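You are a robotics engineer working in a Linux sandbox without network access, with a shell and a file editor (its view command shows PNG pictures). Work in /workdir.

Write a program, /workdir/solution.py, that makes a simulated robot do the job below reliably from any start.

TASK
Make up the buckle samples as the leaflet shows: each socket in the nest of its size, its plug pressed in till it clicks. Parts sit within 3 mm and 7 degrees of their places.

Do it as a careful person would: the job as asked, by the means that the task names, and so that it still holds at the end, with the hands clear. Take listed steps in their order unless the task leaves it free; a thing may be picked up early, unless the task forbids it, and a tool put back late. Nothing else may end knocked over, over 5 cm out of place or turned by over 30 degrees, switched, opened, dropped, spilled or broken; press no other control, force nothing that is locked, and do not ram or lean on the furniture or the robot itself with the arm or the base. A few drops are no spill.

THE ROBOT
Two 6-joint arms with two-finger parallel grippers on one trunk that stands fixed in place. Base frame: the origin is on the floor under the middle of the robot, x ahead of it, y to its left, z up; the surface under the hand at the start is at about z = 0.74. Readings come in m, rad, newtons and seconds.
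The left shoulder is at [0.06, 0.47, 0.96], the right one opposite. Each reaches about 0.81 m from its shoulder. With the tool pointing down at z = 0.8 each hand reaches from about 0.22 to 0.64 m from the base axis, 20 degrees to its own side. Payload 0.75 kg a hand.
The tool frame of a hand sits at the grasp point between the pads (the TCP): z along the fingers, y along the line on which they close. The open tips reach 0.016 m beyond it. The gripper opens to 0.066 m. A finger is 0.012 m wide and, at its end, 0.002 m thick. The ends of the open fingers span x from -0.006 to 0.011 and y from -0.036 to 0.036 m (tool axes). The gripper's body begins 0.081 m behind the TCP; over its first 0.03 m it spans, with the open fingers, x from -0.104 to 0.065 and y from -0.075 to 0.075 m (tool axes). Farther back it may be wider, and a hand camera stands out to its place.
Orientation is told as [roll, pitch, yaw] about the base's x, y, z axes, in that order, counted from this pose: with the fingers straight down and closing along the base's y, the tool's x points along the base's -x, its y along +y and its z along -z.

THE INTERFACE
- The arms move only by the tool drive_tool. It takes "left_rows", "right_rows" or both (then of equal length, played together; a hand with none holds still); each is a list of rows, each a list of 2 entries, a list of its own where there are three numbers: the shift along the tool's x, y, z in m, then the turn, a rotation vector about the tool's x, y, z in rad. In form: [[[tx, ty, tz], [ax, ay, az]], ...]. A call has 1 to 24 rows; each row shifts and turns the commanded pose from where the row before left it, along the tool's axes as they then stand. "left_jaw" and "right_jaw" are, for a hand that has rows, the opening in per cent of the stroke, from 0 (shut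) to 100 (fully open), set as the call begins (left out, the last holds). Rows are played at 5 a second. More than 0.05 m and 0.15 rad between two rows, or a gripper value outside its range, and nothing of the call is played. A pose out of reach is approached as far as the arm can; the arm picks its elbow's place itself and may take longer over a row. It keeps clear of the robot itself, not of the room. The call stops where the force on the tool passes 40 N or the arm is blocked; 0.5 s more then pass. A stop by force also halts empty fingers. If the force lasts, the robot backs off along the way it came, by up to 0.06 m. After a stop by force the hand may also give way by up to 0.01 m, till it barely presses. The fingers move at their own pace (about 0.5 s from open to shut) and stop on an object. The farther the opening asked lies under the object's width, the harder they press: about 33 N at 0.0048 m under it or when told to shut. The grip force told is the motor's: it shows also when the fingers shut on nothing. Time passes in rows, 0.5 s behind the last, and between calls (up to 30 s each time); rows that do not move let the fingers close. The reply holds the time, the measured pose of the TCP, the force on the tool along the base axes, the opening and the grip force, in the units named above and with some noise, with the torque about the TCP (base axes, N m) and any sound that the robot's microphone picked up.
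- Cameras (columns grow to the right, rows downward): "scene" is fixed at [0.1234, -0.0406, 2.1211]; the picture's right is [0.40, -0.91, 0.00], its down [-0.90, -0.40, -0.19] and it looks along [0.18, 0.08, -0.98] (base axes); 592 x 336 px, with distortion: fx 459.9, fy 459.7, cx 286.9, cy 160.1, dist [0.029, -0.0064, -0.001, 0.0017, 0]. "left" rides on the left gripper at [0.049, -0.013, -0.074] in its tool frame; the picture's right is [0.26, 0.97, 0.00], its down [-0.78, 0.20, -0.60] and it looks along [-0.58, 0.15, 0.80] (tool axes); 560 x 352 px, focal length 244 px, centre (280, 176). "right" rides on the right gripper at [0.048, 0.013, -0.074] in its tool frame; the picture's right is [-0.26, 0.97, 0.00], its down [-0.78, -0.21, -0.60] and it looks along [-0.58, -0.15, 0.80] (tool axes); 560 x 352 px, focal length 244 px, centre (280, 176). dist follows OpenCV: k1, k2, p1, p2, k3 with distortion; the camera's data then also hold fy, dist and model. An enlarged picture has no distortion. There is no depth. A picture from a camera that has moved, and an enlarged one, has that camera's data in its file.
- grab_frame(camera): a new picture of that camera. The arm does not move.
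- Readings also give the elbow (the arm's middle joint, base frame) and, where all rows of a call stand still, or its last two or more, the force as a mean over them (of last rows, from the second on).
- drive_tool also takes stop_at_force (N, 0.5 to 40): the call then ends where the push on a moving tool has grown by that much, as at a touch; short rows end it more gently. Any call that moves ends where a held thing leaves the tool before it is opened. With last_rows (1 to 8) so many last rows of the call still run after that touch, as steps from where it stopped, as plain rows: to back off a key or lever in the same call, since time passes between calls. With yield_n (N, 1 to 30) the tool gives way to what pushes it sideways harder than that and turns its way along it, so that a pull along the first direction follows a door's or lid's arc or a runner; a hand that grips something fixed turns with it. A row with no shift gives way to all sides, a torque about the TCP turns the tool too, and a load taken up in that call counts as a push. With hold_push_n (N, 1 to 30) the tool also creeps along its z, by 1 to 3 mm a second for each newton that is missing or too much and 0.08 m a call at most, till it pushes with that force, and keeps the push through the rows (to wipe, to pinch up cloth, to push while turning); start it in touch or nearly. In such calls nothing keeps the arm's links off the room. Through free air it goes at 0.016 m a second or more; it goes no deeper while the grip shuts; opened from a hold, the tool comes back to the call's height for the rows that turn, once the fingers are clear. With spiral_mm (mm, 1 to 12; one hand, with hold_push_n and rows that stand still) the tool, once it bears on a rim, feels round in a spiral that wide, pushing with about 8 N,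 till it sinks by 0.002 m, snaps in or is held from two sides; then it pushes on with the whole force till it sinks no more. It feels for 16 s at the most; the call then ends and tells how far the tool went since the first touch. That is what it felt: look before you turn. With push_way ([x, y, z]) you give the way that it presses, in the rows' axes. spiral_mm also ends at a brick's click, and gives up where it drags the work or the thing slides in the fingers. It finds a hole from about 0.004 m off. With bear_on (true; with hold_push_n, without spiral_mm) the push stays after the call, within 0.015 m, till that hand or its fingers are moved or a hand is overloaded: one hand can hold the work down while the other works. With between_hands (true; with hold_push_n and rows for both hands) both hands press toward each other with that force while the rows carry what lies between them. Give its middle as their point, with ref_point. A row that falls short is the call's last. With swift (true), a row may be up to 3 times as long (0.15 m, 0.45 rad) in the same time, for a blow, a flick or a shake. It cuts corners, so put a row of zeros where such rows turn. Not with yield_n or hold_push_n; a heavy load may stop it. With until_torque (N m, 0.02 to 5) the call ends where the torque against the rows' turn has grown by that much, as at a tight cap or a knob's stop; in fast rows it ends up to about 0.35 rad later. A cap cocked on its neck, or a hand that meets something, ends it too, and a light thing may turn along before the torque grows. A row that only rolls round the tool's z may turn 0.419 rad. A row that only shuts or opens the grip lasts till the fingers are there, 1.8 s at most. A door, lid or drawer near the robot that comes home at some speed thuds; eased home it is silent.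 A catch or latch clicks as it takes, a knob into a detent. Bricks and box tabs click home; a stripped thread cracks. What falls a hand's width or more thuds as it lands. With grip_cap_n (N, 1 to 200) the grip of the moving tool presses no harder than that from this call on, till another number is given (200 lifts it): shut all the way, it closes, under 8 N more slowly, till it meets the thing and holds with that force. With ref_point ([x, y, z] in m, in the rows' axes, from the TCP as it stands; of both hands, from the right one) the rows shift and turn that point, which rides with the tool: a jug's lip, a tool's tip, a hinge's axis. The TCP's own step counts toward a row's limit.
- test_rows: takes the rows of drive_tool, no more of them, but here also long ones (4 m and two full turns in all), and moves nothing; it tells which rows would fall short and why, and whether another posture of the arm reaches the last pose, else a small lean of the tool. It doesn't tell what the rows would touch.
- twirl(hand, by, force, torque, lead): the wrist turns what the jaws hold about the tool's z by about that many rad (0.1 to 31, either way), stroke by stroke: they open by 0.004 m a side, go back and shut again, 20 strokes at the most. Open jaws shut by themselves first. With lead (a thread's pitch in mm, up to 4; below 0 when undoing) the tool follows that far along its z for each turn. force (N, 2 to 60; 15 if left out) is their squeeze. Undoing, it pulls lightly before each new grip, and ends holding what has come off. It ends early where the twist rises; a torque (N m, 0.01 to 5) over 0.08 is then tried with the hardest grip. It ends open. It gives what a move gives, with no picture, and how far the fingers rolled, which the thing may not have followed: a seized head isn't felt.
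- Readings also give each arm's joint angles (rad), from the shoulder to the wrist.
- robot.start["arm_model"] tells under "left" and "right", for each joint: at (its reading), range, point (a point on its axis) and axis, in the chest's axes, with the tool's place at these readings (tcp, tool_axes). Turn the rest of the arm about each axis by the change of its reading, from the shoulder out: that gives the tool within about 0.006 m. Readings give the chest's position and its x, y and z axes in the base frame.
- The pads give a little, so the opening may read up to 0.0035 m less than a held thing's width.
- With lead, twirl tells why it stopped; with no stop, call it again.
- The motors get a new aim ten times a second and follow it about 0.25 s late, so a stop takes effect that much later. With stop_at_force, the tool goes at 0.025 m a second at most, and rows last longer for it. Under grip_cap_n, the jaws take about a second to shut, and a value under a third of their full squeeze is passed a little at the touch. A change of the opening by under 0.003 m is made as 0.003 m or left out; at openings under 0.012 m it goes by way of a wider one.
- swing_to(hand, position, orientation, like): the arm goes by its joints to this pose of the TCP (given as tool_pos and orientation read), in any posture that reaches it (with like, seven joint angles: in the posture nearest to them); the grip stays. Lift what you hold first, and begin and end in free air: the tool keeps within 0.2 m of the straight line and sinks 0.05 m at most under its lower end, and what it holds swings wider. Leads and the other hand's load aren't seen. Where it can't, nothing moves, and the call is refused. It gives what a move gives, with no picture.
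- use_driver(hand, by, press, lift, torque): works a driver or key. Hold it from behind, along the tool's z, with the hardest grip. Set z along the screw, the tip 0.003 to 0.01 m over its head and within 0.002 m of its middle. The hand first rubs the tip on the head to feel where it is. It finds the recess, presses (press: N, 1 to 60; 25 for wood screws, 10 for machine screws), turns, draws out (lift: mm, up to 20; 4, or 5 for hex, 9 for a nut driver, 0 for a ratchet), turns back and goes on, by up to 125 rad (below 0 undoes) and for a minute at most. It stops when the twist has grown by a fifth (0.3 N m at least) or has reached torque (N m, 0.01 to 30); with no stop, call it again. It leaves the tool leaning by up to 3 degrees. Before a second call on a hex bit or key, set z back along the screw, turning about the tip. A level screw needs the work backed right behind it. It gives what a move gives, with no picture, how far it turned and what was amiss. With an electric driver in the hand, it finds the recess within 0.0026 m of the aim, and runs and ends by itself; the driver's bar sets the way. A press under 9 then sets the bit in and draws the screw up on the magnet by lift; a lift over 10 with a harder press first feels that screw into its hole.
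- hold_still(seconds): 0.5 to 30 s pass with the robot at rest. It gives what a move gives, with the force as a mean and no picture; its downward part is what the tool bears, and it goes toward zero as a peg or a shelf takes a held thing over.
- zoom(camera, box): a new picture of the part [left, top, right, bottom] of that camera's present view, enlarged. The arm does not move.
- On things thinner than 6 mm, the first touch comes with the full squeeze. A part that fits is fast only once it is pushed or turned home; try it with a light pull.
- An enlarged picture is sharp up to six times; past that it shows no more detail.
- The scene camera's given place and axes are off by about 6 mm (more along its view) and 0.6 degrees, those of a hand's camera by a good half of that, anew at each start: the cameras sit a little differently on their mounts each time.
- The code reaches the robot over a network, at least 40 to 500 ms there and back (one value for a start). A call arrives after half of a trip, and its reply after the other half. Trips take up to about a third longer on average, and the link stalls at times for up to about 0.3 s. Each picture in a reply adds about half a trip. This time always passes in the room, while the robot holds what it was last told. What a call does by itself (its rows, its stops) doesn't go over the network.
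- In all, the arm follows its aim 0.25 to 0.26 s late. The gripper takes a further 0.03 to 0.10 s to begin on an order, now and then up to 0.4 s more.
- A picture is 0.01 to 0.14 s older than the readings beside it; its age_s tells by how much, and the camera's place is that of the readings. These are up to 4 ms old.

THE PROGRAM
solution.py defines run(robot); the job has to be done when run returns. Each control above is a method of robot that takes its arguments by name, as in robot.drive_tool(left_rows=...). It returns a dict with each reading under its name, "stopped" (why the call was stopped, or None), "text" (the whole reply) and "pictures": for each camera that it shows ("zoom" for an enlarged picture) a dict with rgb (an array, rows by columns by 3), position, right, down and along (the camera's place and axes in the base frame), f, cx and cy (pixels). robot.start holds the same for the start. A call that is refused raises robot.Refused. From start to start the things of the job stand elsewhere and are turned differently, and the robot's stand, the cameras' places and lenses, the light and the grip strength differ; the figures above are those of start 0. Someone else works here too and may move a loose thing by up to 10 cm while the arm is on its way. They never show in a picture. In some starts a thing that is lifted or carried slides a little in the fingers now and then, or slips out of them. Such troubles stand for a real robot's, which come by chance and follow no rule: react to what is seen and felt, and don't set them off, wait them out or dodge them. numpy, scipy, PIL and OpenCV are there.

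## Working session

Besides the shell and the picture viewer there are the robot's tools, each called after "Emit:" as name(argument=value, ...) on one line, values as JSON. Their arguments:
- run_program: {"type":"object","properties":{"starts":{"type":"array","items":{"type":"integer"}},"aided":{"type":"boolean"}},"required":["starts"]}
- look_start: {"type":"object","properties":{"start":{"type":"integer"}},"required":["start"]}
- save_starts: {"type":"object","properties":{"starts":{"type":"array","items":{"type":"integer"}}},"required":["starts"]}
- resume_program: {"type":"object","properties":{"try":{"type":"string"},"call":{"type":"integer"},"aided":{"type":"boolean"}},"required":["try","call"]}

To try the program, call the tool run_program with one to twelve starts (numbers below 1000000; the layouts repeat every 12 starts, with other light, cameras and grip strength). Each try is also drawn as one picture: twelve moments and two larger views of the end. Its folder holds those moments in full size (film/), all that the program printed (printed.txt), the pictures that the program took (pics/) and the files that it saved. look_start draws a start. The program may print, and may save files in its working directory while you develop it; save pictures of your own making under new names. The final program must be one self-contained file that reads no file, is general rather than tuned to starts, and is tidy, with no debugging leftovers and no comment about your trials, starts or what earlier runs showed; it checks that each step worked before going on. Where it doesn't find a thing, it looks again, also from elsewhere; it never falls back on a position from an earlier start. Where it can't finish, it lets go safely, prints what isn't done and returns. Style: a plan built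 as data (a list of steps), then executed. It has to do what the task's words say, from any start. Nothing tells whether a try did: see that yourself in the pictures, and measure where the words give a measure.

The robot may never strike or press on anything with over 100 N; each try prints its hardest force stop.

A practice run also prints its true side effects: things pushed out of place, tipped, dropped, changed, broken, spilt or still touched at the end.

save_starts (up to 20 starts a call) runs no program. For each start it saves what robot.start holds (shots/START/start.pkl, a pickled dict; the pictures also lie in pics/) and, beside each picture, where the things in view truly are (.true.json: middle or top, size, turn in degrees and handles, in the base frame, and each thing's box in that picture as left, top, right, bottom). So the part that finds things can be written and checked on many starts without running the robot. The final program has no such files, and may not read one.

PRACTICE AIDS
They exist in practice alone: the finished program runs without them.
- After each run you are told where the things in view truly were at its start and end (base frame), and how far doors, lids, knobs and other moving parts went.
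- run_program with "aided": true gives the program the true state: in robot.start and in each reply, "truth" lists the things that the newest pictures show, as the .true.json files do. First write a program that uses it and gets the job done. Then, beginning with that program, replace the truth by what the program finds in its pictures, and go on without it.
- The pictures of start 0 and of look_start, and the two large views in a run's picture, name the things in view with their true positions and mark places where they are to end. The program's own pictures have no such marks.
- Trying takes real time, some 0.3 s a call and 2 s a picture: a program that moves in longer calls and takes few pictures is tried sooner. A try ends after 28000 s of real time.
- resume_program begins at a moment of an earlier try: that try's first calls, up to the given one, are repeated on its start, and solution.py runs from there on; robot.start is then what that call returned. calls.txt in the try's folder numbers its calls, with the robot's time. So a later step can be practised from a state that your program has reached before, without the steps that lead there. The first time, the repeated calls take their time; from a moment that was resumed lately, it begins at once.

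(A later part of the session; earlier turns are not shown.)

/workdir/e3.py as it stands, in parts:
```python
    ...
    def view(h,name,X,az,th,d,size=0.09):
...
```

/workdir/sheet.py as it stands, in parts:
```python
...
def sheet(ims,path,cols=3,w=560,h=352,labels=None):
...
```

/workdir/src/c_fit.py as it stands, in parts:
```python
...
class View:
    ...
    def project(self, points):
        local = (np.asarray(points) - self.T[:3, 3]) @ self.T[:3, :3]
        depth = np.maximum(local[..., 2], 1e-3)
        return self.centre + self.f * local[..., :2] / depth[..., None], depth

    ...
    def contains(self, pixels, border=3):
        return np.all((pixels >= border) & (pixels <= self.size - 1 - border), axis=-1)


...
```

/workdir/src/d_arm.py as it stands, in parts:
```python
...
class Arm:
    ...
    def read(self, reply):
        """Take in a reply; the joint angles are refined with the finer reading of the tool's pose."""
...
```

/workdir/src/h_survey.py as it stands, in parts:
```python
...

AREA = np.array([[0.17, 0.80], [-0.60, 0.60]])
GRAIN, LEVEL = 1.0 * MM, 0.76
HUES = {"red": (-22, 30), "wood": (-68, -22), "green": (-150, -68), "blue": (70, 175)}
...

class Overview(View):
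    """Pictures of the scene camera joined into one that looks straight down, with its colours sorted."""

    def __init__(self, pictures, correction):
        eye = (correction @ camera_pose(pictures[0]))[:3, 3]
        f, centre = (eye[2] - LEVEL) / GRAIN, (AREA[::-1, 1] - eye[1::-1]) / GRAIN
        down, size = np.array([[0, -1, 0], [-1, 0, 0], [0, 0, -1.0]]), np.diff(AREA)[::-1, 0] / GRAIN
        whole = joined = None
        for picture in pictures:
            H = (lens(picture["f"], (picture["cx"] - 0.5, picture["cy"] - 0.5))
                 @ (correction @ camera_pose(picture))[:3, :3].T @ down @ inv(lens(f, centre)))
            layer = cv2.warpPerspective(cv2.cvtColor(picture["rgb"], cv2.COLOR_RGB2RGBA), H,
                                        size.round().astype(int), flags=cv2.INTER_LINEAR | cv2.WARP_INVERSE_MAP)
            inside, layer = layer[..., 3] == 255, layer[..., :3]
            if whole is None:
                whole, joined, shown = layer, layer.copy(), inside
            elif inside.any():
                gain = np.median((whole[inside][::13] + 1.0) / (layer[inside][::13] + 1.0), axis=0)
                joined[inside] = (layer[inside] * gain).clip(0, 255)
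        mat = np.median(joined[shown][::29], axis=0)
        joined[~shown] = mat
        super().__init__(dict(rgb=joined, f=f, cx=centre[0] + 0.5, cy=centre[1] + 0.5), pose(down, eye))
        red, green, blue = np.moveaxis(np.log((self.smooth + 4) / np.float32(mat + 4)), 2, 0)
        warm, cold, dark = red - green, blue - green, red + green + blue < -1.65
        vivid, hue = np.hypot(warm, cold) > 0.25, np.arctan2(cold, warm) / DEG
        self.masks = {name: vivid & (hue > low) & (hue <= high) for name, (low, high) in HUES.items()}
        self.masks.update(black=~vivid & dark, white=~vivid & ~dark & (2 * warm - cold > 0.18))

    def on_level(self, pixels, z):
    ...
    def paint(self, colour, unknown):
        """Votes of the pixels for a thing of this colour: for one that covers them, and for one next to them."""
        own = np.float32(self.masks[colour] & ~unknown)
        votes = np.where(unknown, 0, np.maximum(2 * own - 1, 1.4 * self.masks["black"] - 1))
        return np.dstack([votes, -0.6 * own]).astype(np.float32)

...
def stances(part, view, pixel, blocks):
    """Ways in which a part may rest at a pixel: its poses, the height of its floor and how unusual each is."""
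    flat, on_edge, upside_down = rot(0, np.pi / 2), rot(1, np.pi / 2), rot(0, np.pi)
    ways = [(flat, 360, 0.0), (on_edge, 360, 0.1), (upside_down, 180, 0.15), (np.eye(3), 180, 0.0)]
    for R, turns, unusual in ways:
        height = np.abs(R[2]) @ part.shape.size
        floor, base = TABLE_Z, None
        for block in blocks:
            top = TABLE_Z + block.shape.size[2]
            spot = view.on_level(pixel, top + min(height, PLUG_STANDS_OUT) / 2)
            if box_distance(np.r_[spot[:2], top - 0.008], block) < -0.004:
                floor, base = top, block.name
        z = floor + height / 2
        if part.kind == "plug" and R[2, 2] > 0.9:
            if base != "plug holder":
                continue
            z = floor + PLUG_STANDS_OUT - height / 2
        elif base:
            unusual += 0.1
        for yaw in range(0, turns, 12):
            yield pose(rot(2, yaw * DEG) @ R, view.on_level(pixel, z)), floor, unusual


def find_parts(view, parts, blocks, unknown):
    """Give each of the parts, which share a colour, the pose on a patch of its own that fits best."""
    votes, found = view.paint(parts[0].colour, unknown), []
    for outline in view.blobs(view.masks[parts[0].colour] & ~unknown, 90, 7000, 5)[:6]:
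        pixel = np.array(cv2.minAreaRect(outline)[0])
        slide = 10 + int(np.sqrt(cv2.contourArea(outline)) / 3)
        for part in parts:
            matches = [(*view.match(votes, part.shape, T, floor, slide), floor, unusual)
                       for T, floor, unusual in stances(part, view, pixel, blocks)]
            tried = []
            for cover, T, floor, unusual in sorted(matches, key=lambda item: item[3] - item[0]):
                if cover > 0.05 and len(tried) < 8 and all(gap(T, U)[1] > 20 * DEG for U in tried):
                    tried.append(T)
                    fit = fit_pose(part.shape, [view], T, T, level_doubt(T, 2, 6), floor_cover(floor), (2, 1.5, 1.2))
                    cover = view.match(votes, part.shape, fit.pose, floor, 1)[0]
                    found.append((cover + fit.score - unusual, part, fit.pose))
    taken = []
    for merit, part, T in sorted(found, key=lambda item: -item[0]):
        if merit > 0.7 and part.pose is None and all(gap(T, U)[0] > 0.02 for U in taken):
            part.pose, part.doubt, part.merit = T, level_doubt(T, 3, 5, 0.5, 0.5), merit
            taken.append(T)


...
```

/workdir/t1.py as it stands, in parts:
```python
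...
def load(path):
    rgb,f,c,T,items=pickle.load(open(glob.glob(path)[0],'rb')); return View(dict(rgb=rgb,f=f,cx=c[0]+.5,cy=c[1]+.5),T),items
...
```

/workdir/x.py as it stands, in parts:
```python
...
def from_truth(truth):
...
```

View /workdir/my/a.png

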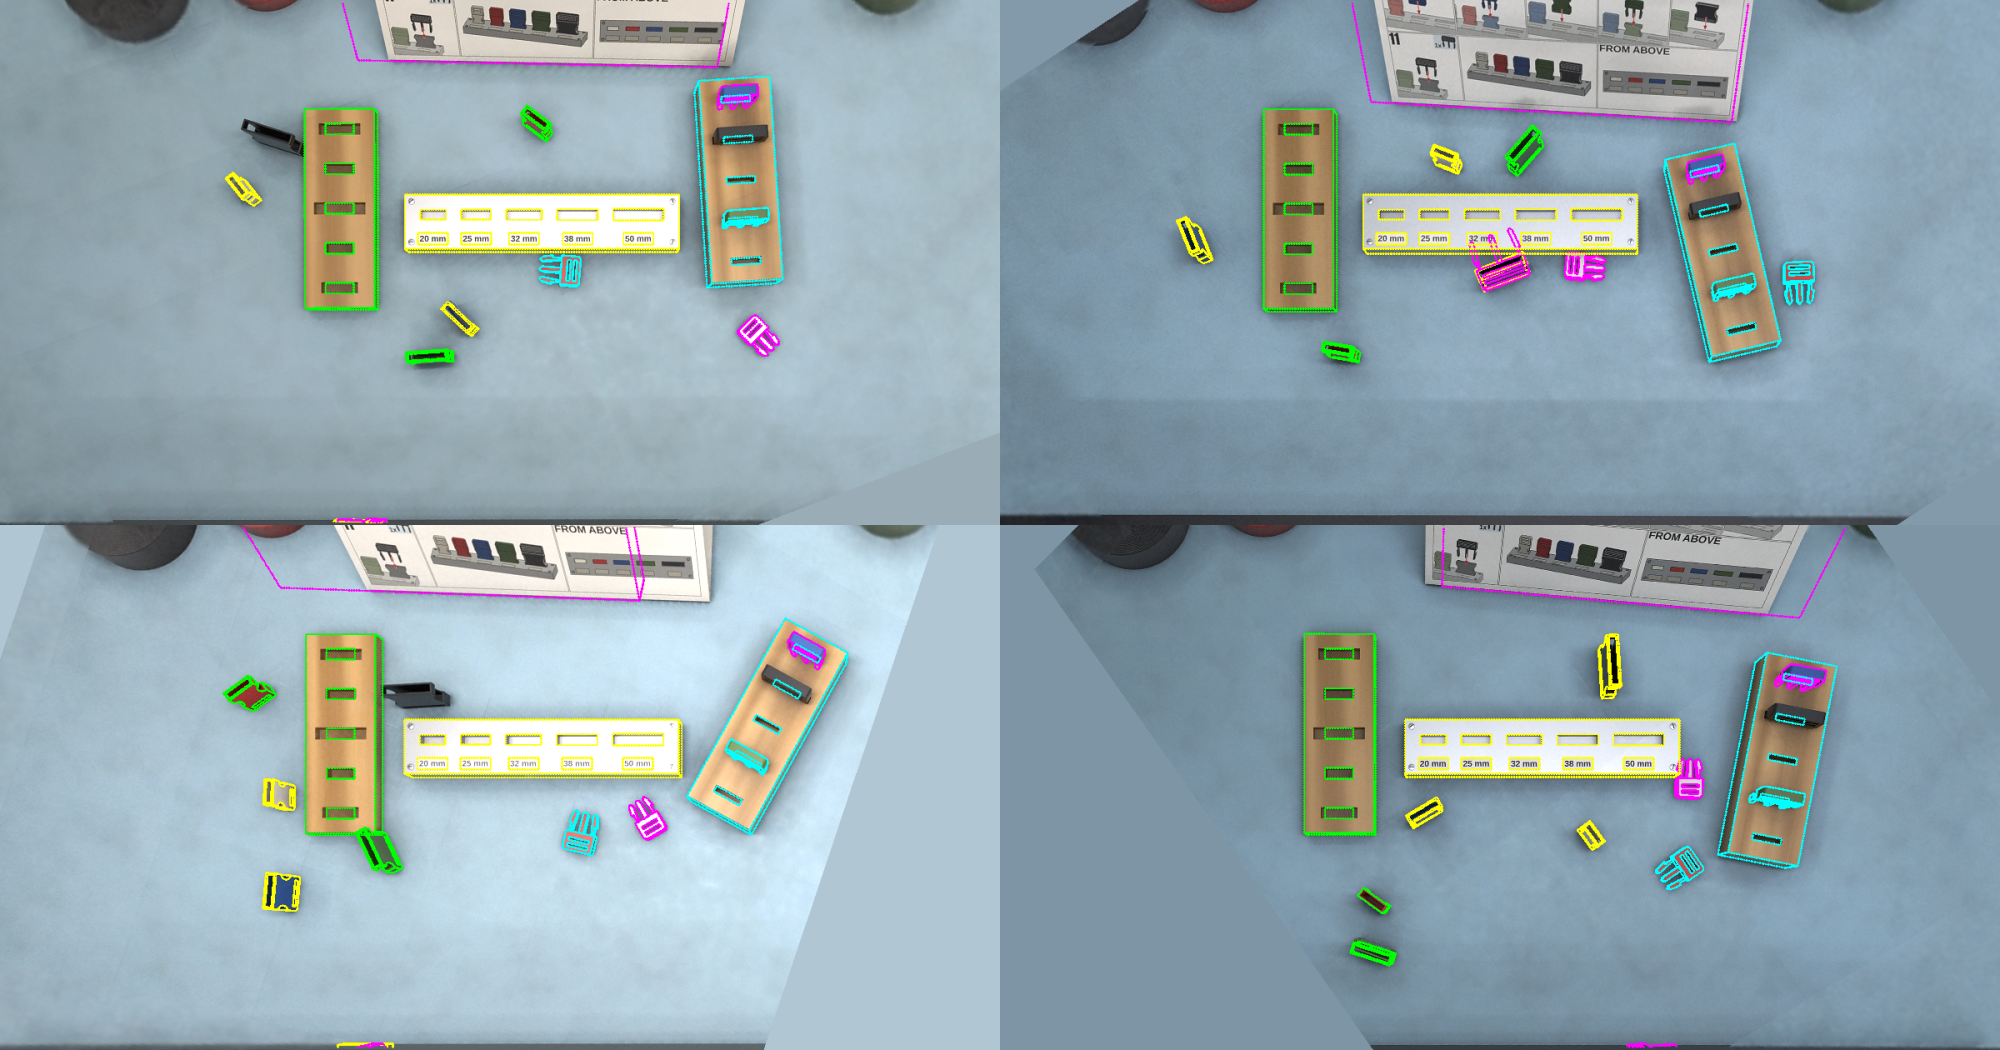

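```bash
cd /workdir && cat > t6.py <<'E'
from x import *
ims=[]
for st in (0,4,8,9):
    d=pickle.load(open(f'runs/005_start{st}/data.pkl','rb')); v=Overview([d['scene']]+d['z'],np.eye(4)); P=from_truth(d['truth'])
    im=np.zeros_like(v.rgb)+120
    for n,c in dict(red=(255,0,0),wood=(255,160,0),green=(0,200,0),blue=(0,0,255),black=(0,0,0),white=(255,255,255)).items(): im[v.masks[n]]=c
    u,w=v.project(P['black plug'].centre)[0].astype(int)
    ims+=[v.rgb[w-70:w+70,u-110:u+110],im[w-70:w+70,u-110:u+110],im]
sheet(ims,'my/a.png',cols=3,w=600,h=330)
E
python3 t6.py
```

```text
(no output)
```

View /workdir/my/a.png

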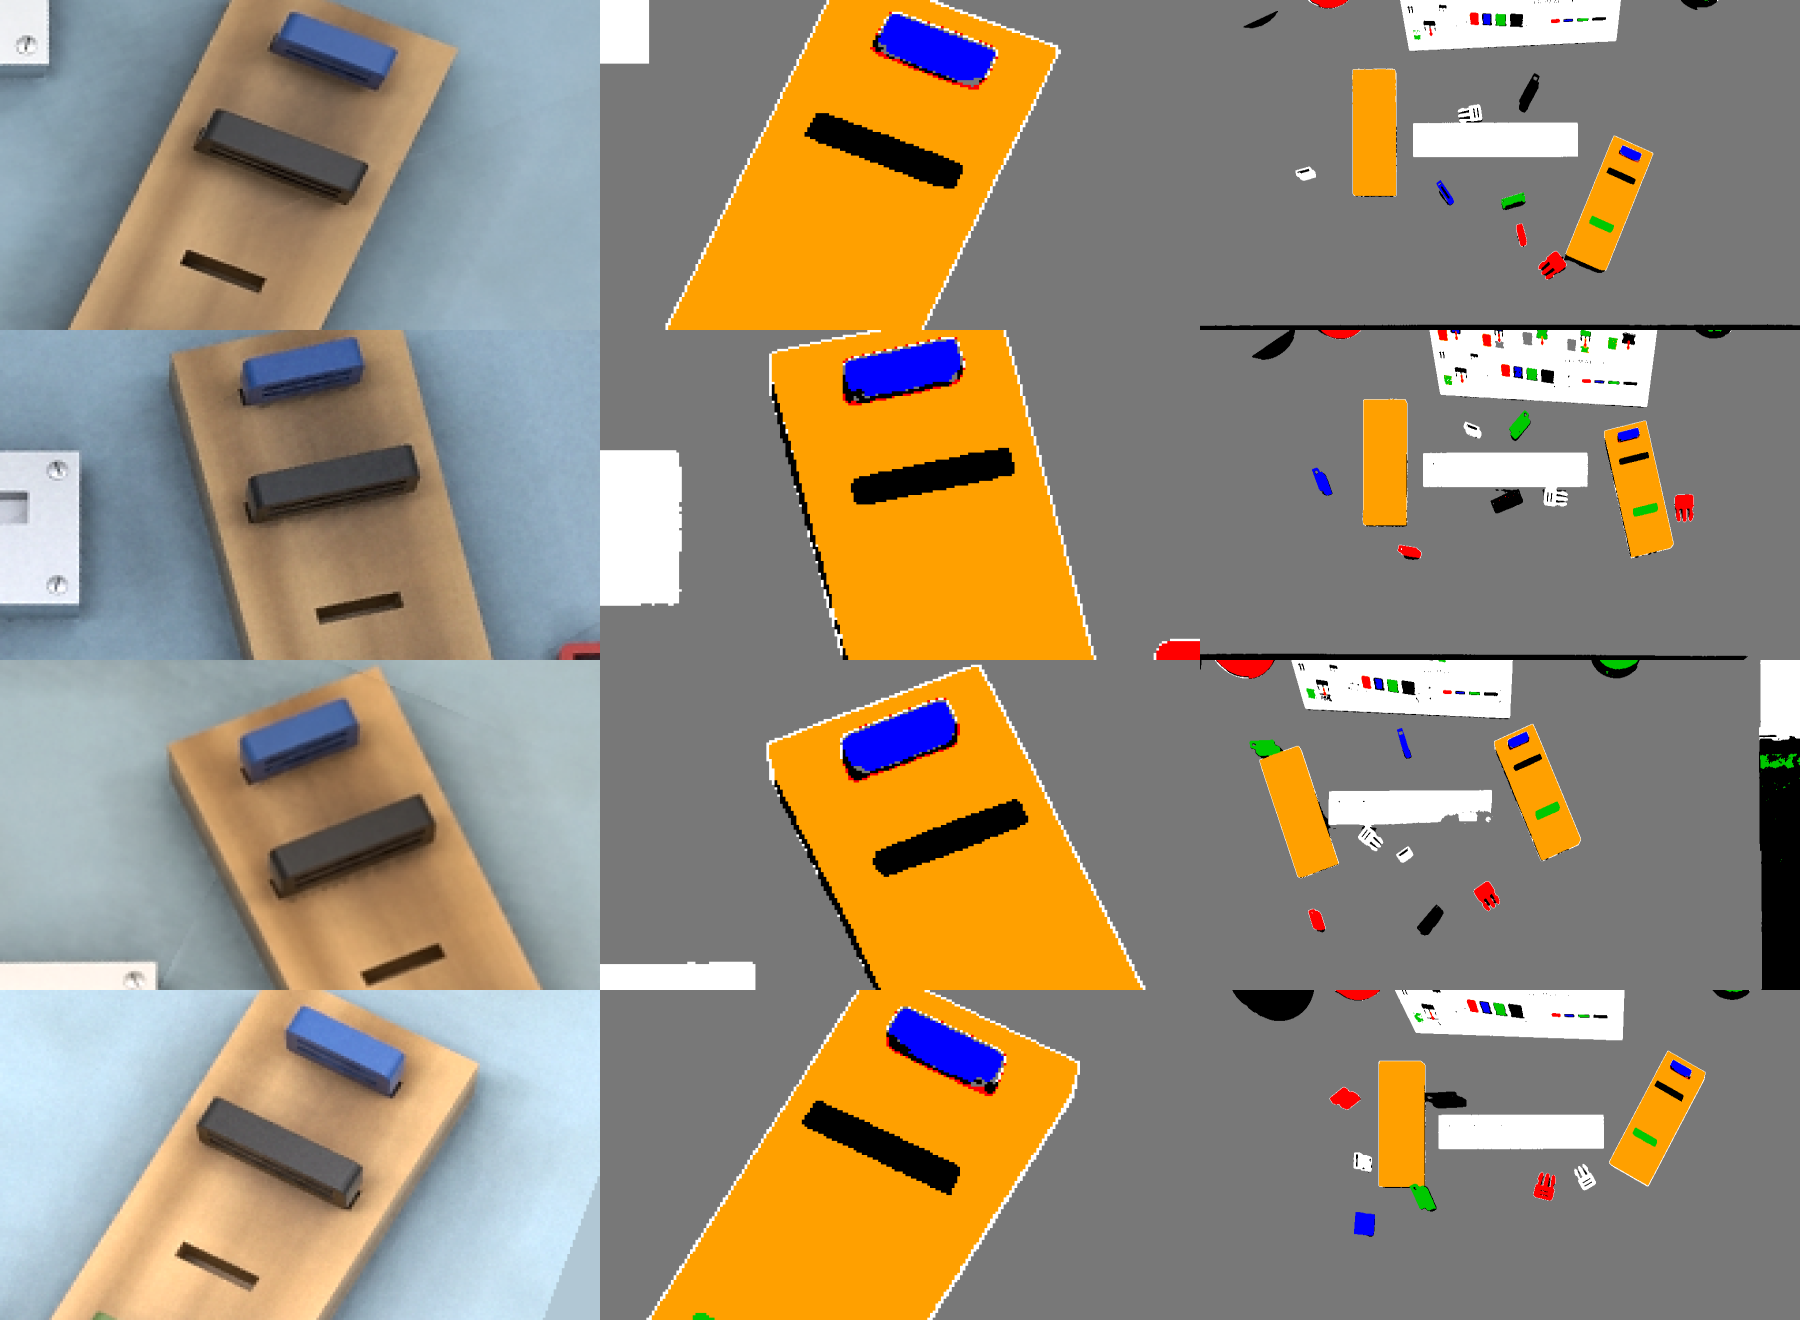

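```bash
cd /workdir && python3 - <<'E'
p='src/h_survey.py'; s=open(p).read()
s=s.replace("AREA = np.array([[0.17, 0.80], [-0.60, 0.60]])","AREA = np.array([[0.19, 0.80], [-0.58, 0.62]])")
s=s.replace("""        mat = np.median(joined[shown][::29], axis=0)
        joined[~shown] = mat
""","""        joined[~shown] = np.median(joined[shown][::29], axis=0)
""")
s=s.replace("""        red, green, blue = np.moveaxis(np.log((self.smooth + 4) / np.float32(mat + 4)), 2, 0)
        warm, cold, dark = red - green, blue - green, red + green + blue < -1.65
        vivid, hue = np.hypot(warm, cold) > 0.25, np.arctan2(cold, warm) / DEG
        self.masks = {name: vivid & (hue > low) & (hue <= high) for name, (low, high) in HUES.items()}
        self.masks.update(black=~vivid & dark, white=~vivid & ~dark & (2 * warm - cold > 0.18))
""","""        red, green, blue = np.moveaxis(against_mat(self.smooth, shown), 2, 0)
        warm, cold, light = red - green, blue - green, (red + green + blue) / 3
        vivid, hue = np.hypot(warm, cold) > 0.25, np.arctan2(cold, warm) / DEG
        self.masks = {name: vivid & (hue > low) & (hue <= high) for name, (low, high) in HUES.items()}
        self.masks["black"] = ~vivid & (light < -0.55)
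        self.masks["white"] = shown & ~vivid & (light >= -0.55) & (2 * warm - cold + 0.5 * light.clip(0) > 0.19)
        self.dark = self.masks["black"] | (light < -0.7)
""")
s=s.replace('''class Overview(View):''','''def against_mat(image, shown):
    """Logarithm of a picture's colours over the mat's, which is fitted as a smooth surface."""
    logs = np.log(image + 4)
    v, u = np.mgrid[-1:1:len(image[::12]) * 1j, -1:1:len(image[0, ::12]) * 1j]
    terms = np.dstack([u ** 0, u, v, u * u, u * v, v * v])
    mat = np.median(logs[shown][::29], axis=0)
    for limit in (0.25, 0.15, 0.12):
        off = logs[::12, ::12] - mat
        near = shown[::12, ::12] & (np.abs(off).max(axis=2) < limit) & (np.ptp(off, axis=2) < 0.1)
        mat = terms @ np.linalg.lstsq(terms[near], logs[::12, ::12][near], rcond=None)[0]
    return logs - cv2.resize(np.float32(mat), image.shape[1::-1])


class Overview(View):''')
s=s.replace('''np.maximum(2 * own - 1, 1.4 * self.masks["black"] - 1))''','''np.maximum(2 * own - 1, 1.4 * self.dark - 1))''')
s=s.replace("""        pixel = np.array(cv2.minAreaRect(outline)[0])
""","""        if not view.contains(outline[:, 0]).all():
            continue
        pixel = np.array(cv2.minAreaRect(outline)[0])
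""")
s=s.replace("(upside_down, 180, 0.15)","(upside_down, 180, 0.3)")
open(p,'w').write(s)
E
python3 t5.py 0 1 2 3 4 5 6 7 8 9 10 11 | grep -v 'holder'
```

```text
0 fixture ['0.69', '0.34'] [-9.37 -0.97 -0.83 | -0.00 0.00 0.11]
    | 1.55 2 0 | 1.64 1 0 | 1.69 1 1 | 1.82 1 1 | 1.23 1 0 | 1.38 1 3 | 1.43 1 0 | 1.56 1 0 | 1.55 1 1 | 1.43 1 0 t 0.6 1.2 4.1
1 fixture ['0.51', '0.40'] [-7.43 -1.47 8.65 | -0.00 0.00 -0.37]
    | 1.51 1 1 | 1.61 2 1 | 1.63 1 1 | 1.83 1 1 | 1.15 1 5 | 1.46 2 0 | 1.31 1 1 | 1.48 1 0 | 1.54 1 0 | 1.32 2 0 t 0.7 1.5 4.5
2 fixture ['0.64', '0.37'] [9.43 -0.33 8.77 | -0.00 0.01 0.49]
    | 1.47 0 1 | 1.71 1 1 | 1.70 2 1 | 1.80 1 0 | 1.35 1 1 | 1.43 1 0 | 1.45 1 0 | 1.56 1 0 | 1.60 1 0 | 1.42 2 0 t 0.8 1.5 3.9
3 fixture ['0.61', '0.32'] [8.76 -13.41 17.53 | -0.01 -0.01 -0.06]
    | 1.41 1 0 | 1.65 0 0 | 1.69 1 2 | 1.84 0 0 | 1.22 3 0 | 1.52 1 0 | 1.28 2 0 | 1.53 1 0 | 1.71 0 0 | 1.36 1 0 t 0.6 1.2 3.6
4 fixture ['0.70', '0.33'] [10.11 -0.78 -1.05 | -0.01 -0.01 -0.01]
    | 1.43 1 1 | 1.63 1 0 | 1.63 1 1 | 1.81 1 180 BAD red plug | 1.42 3 0 | 1.36 0 1 | 1.52 1 0 | 1.58 1 1 | 1.66 0 0 | 1.33 1 0 t 0.6 1.3 4.3
5 fixture ['0.70', '0.32'] [-2.63 -0.17 4.35 | -0.00 -0.00 0.04]
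    | 1.42 3 4 | 1.66 2 0 | 1.59 1 2 | 1.83 1 0 | 1.15 1 1 | 1.35 1 0 | 1.37 0 0 | 1.44 1 1 | 1.62 2 0 | 1.28 1 0 t 0.8 1.5 4.6
6 fixture ['0.65', '0.32'] [4.79 -4.36 3.18 | 0.00 -0.01 -0.40]
    | 1.47 1 2 | 1.66 1 0 | 1.67 1 1 | 1.75 1 0 | 1.42 0 0 | 1.36 1 1 | 1.40 2 0 | 1.58 1 1 | 1.27 2 6 | 1.38 1 1 t 0.7 1.4 4.1
7 fixture ['0.64', '0.28'] [-7.26 9.99 -14.34 | -0.01 0.02 -0.29]
    | 1.55 1 0 | 1.66 1 0 | 1.78 1 0 | 1.78 1 1 | 1.45 1 0 | 1.49 2 0 | 1.31 1 1 | 1.60 1 0 | 1.54 1 2 | 1.34 2 0 t 0.7 1.3 4.0
8 fixture ['0.62', '0.30'] [19.42 -12.88 -8.72 | -0.00 -0.02 0.35]
    | 1.50 2 1 | 1.68 0 0 | 1.66 1 0 | 1.82 2 0 | 1.33 0 1 | 1.41 1 0 | 1.34 2 1 | 1.54 1 0 | 1.55 0 2 | 1.15 2 2 t 0.6 1.3 5.0
9 fixture ['0.52', '0.32'] [-5.97 -6.19 4.96 | -0.00 -0.00 0.04]
    | 1.50 1 1 | 1.66 2 0 | 1.64 1 0 | 1.81 1 0 | 1.57 2 0 | 1.30 2 0 | 1.49 1 0 | 1.48 2 0 | 1.63 1 0 | 1.32 2 0 t 0.9 1.7 5.0
10 fixture ['0.72', '0.39'] [0.65 -5.68 8.80 | 0.00 -0.01 -0.30]
    | 1.46 1 1 | 1.56 1 1 | 1.52 1 7 | 1.83 1 0 | 1.29 0 1 | 1.48 1 0 | 1.23 4 2 | 1.57 1 0 | 1.46 1 3 | 1.34 2 1 t 0.7 1.3 4.0
11 fixture ['0.66', '0.41'] [-5.35 -5.10 5.36 | -0.02 0.02 -0.14]
    | 1.43 1 1 | 1.64 2 1 | 1.71 1 0 | 1.83 2 0 | 1.49 2 0 | 1.55 1 0 | 1.46 0 0 | 1.49 1 0 | 1.65 1 0 | 1.38 1 0 t 0.7 1.6 5.4
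```

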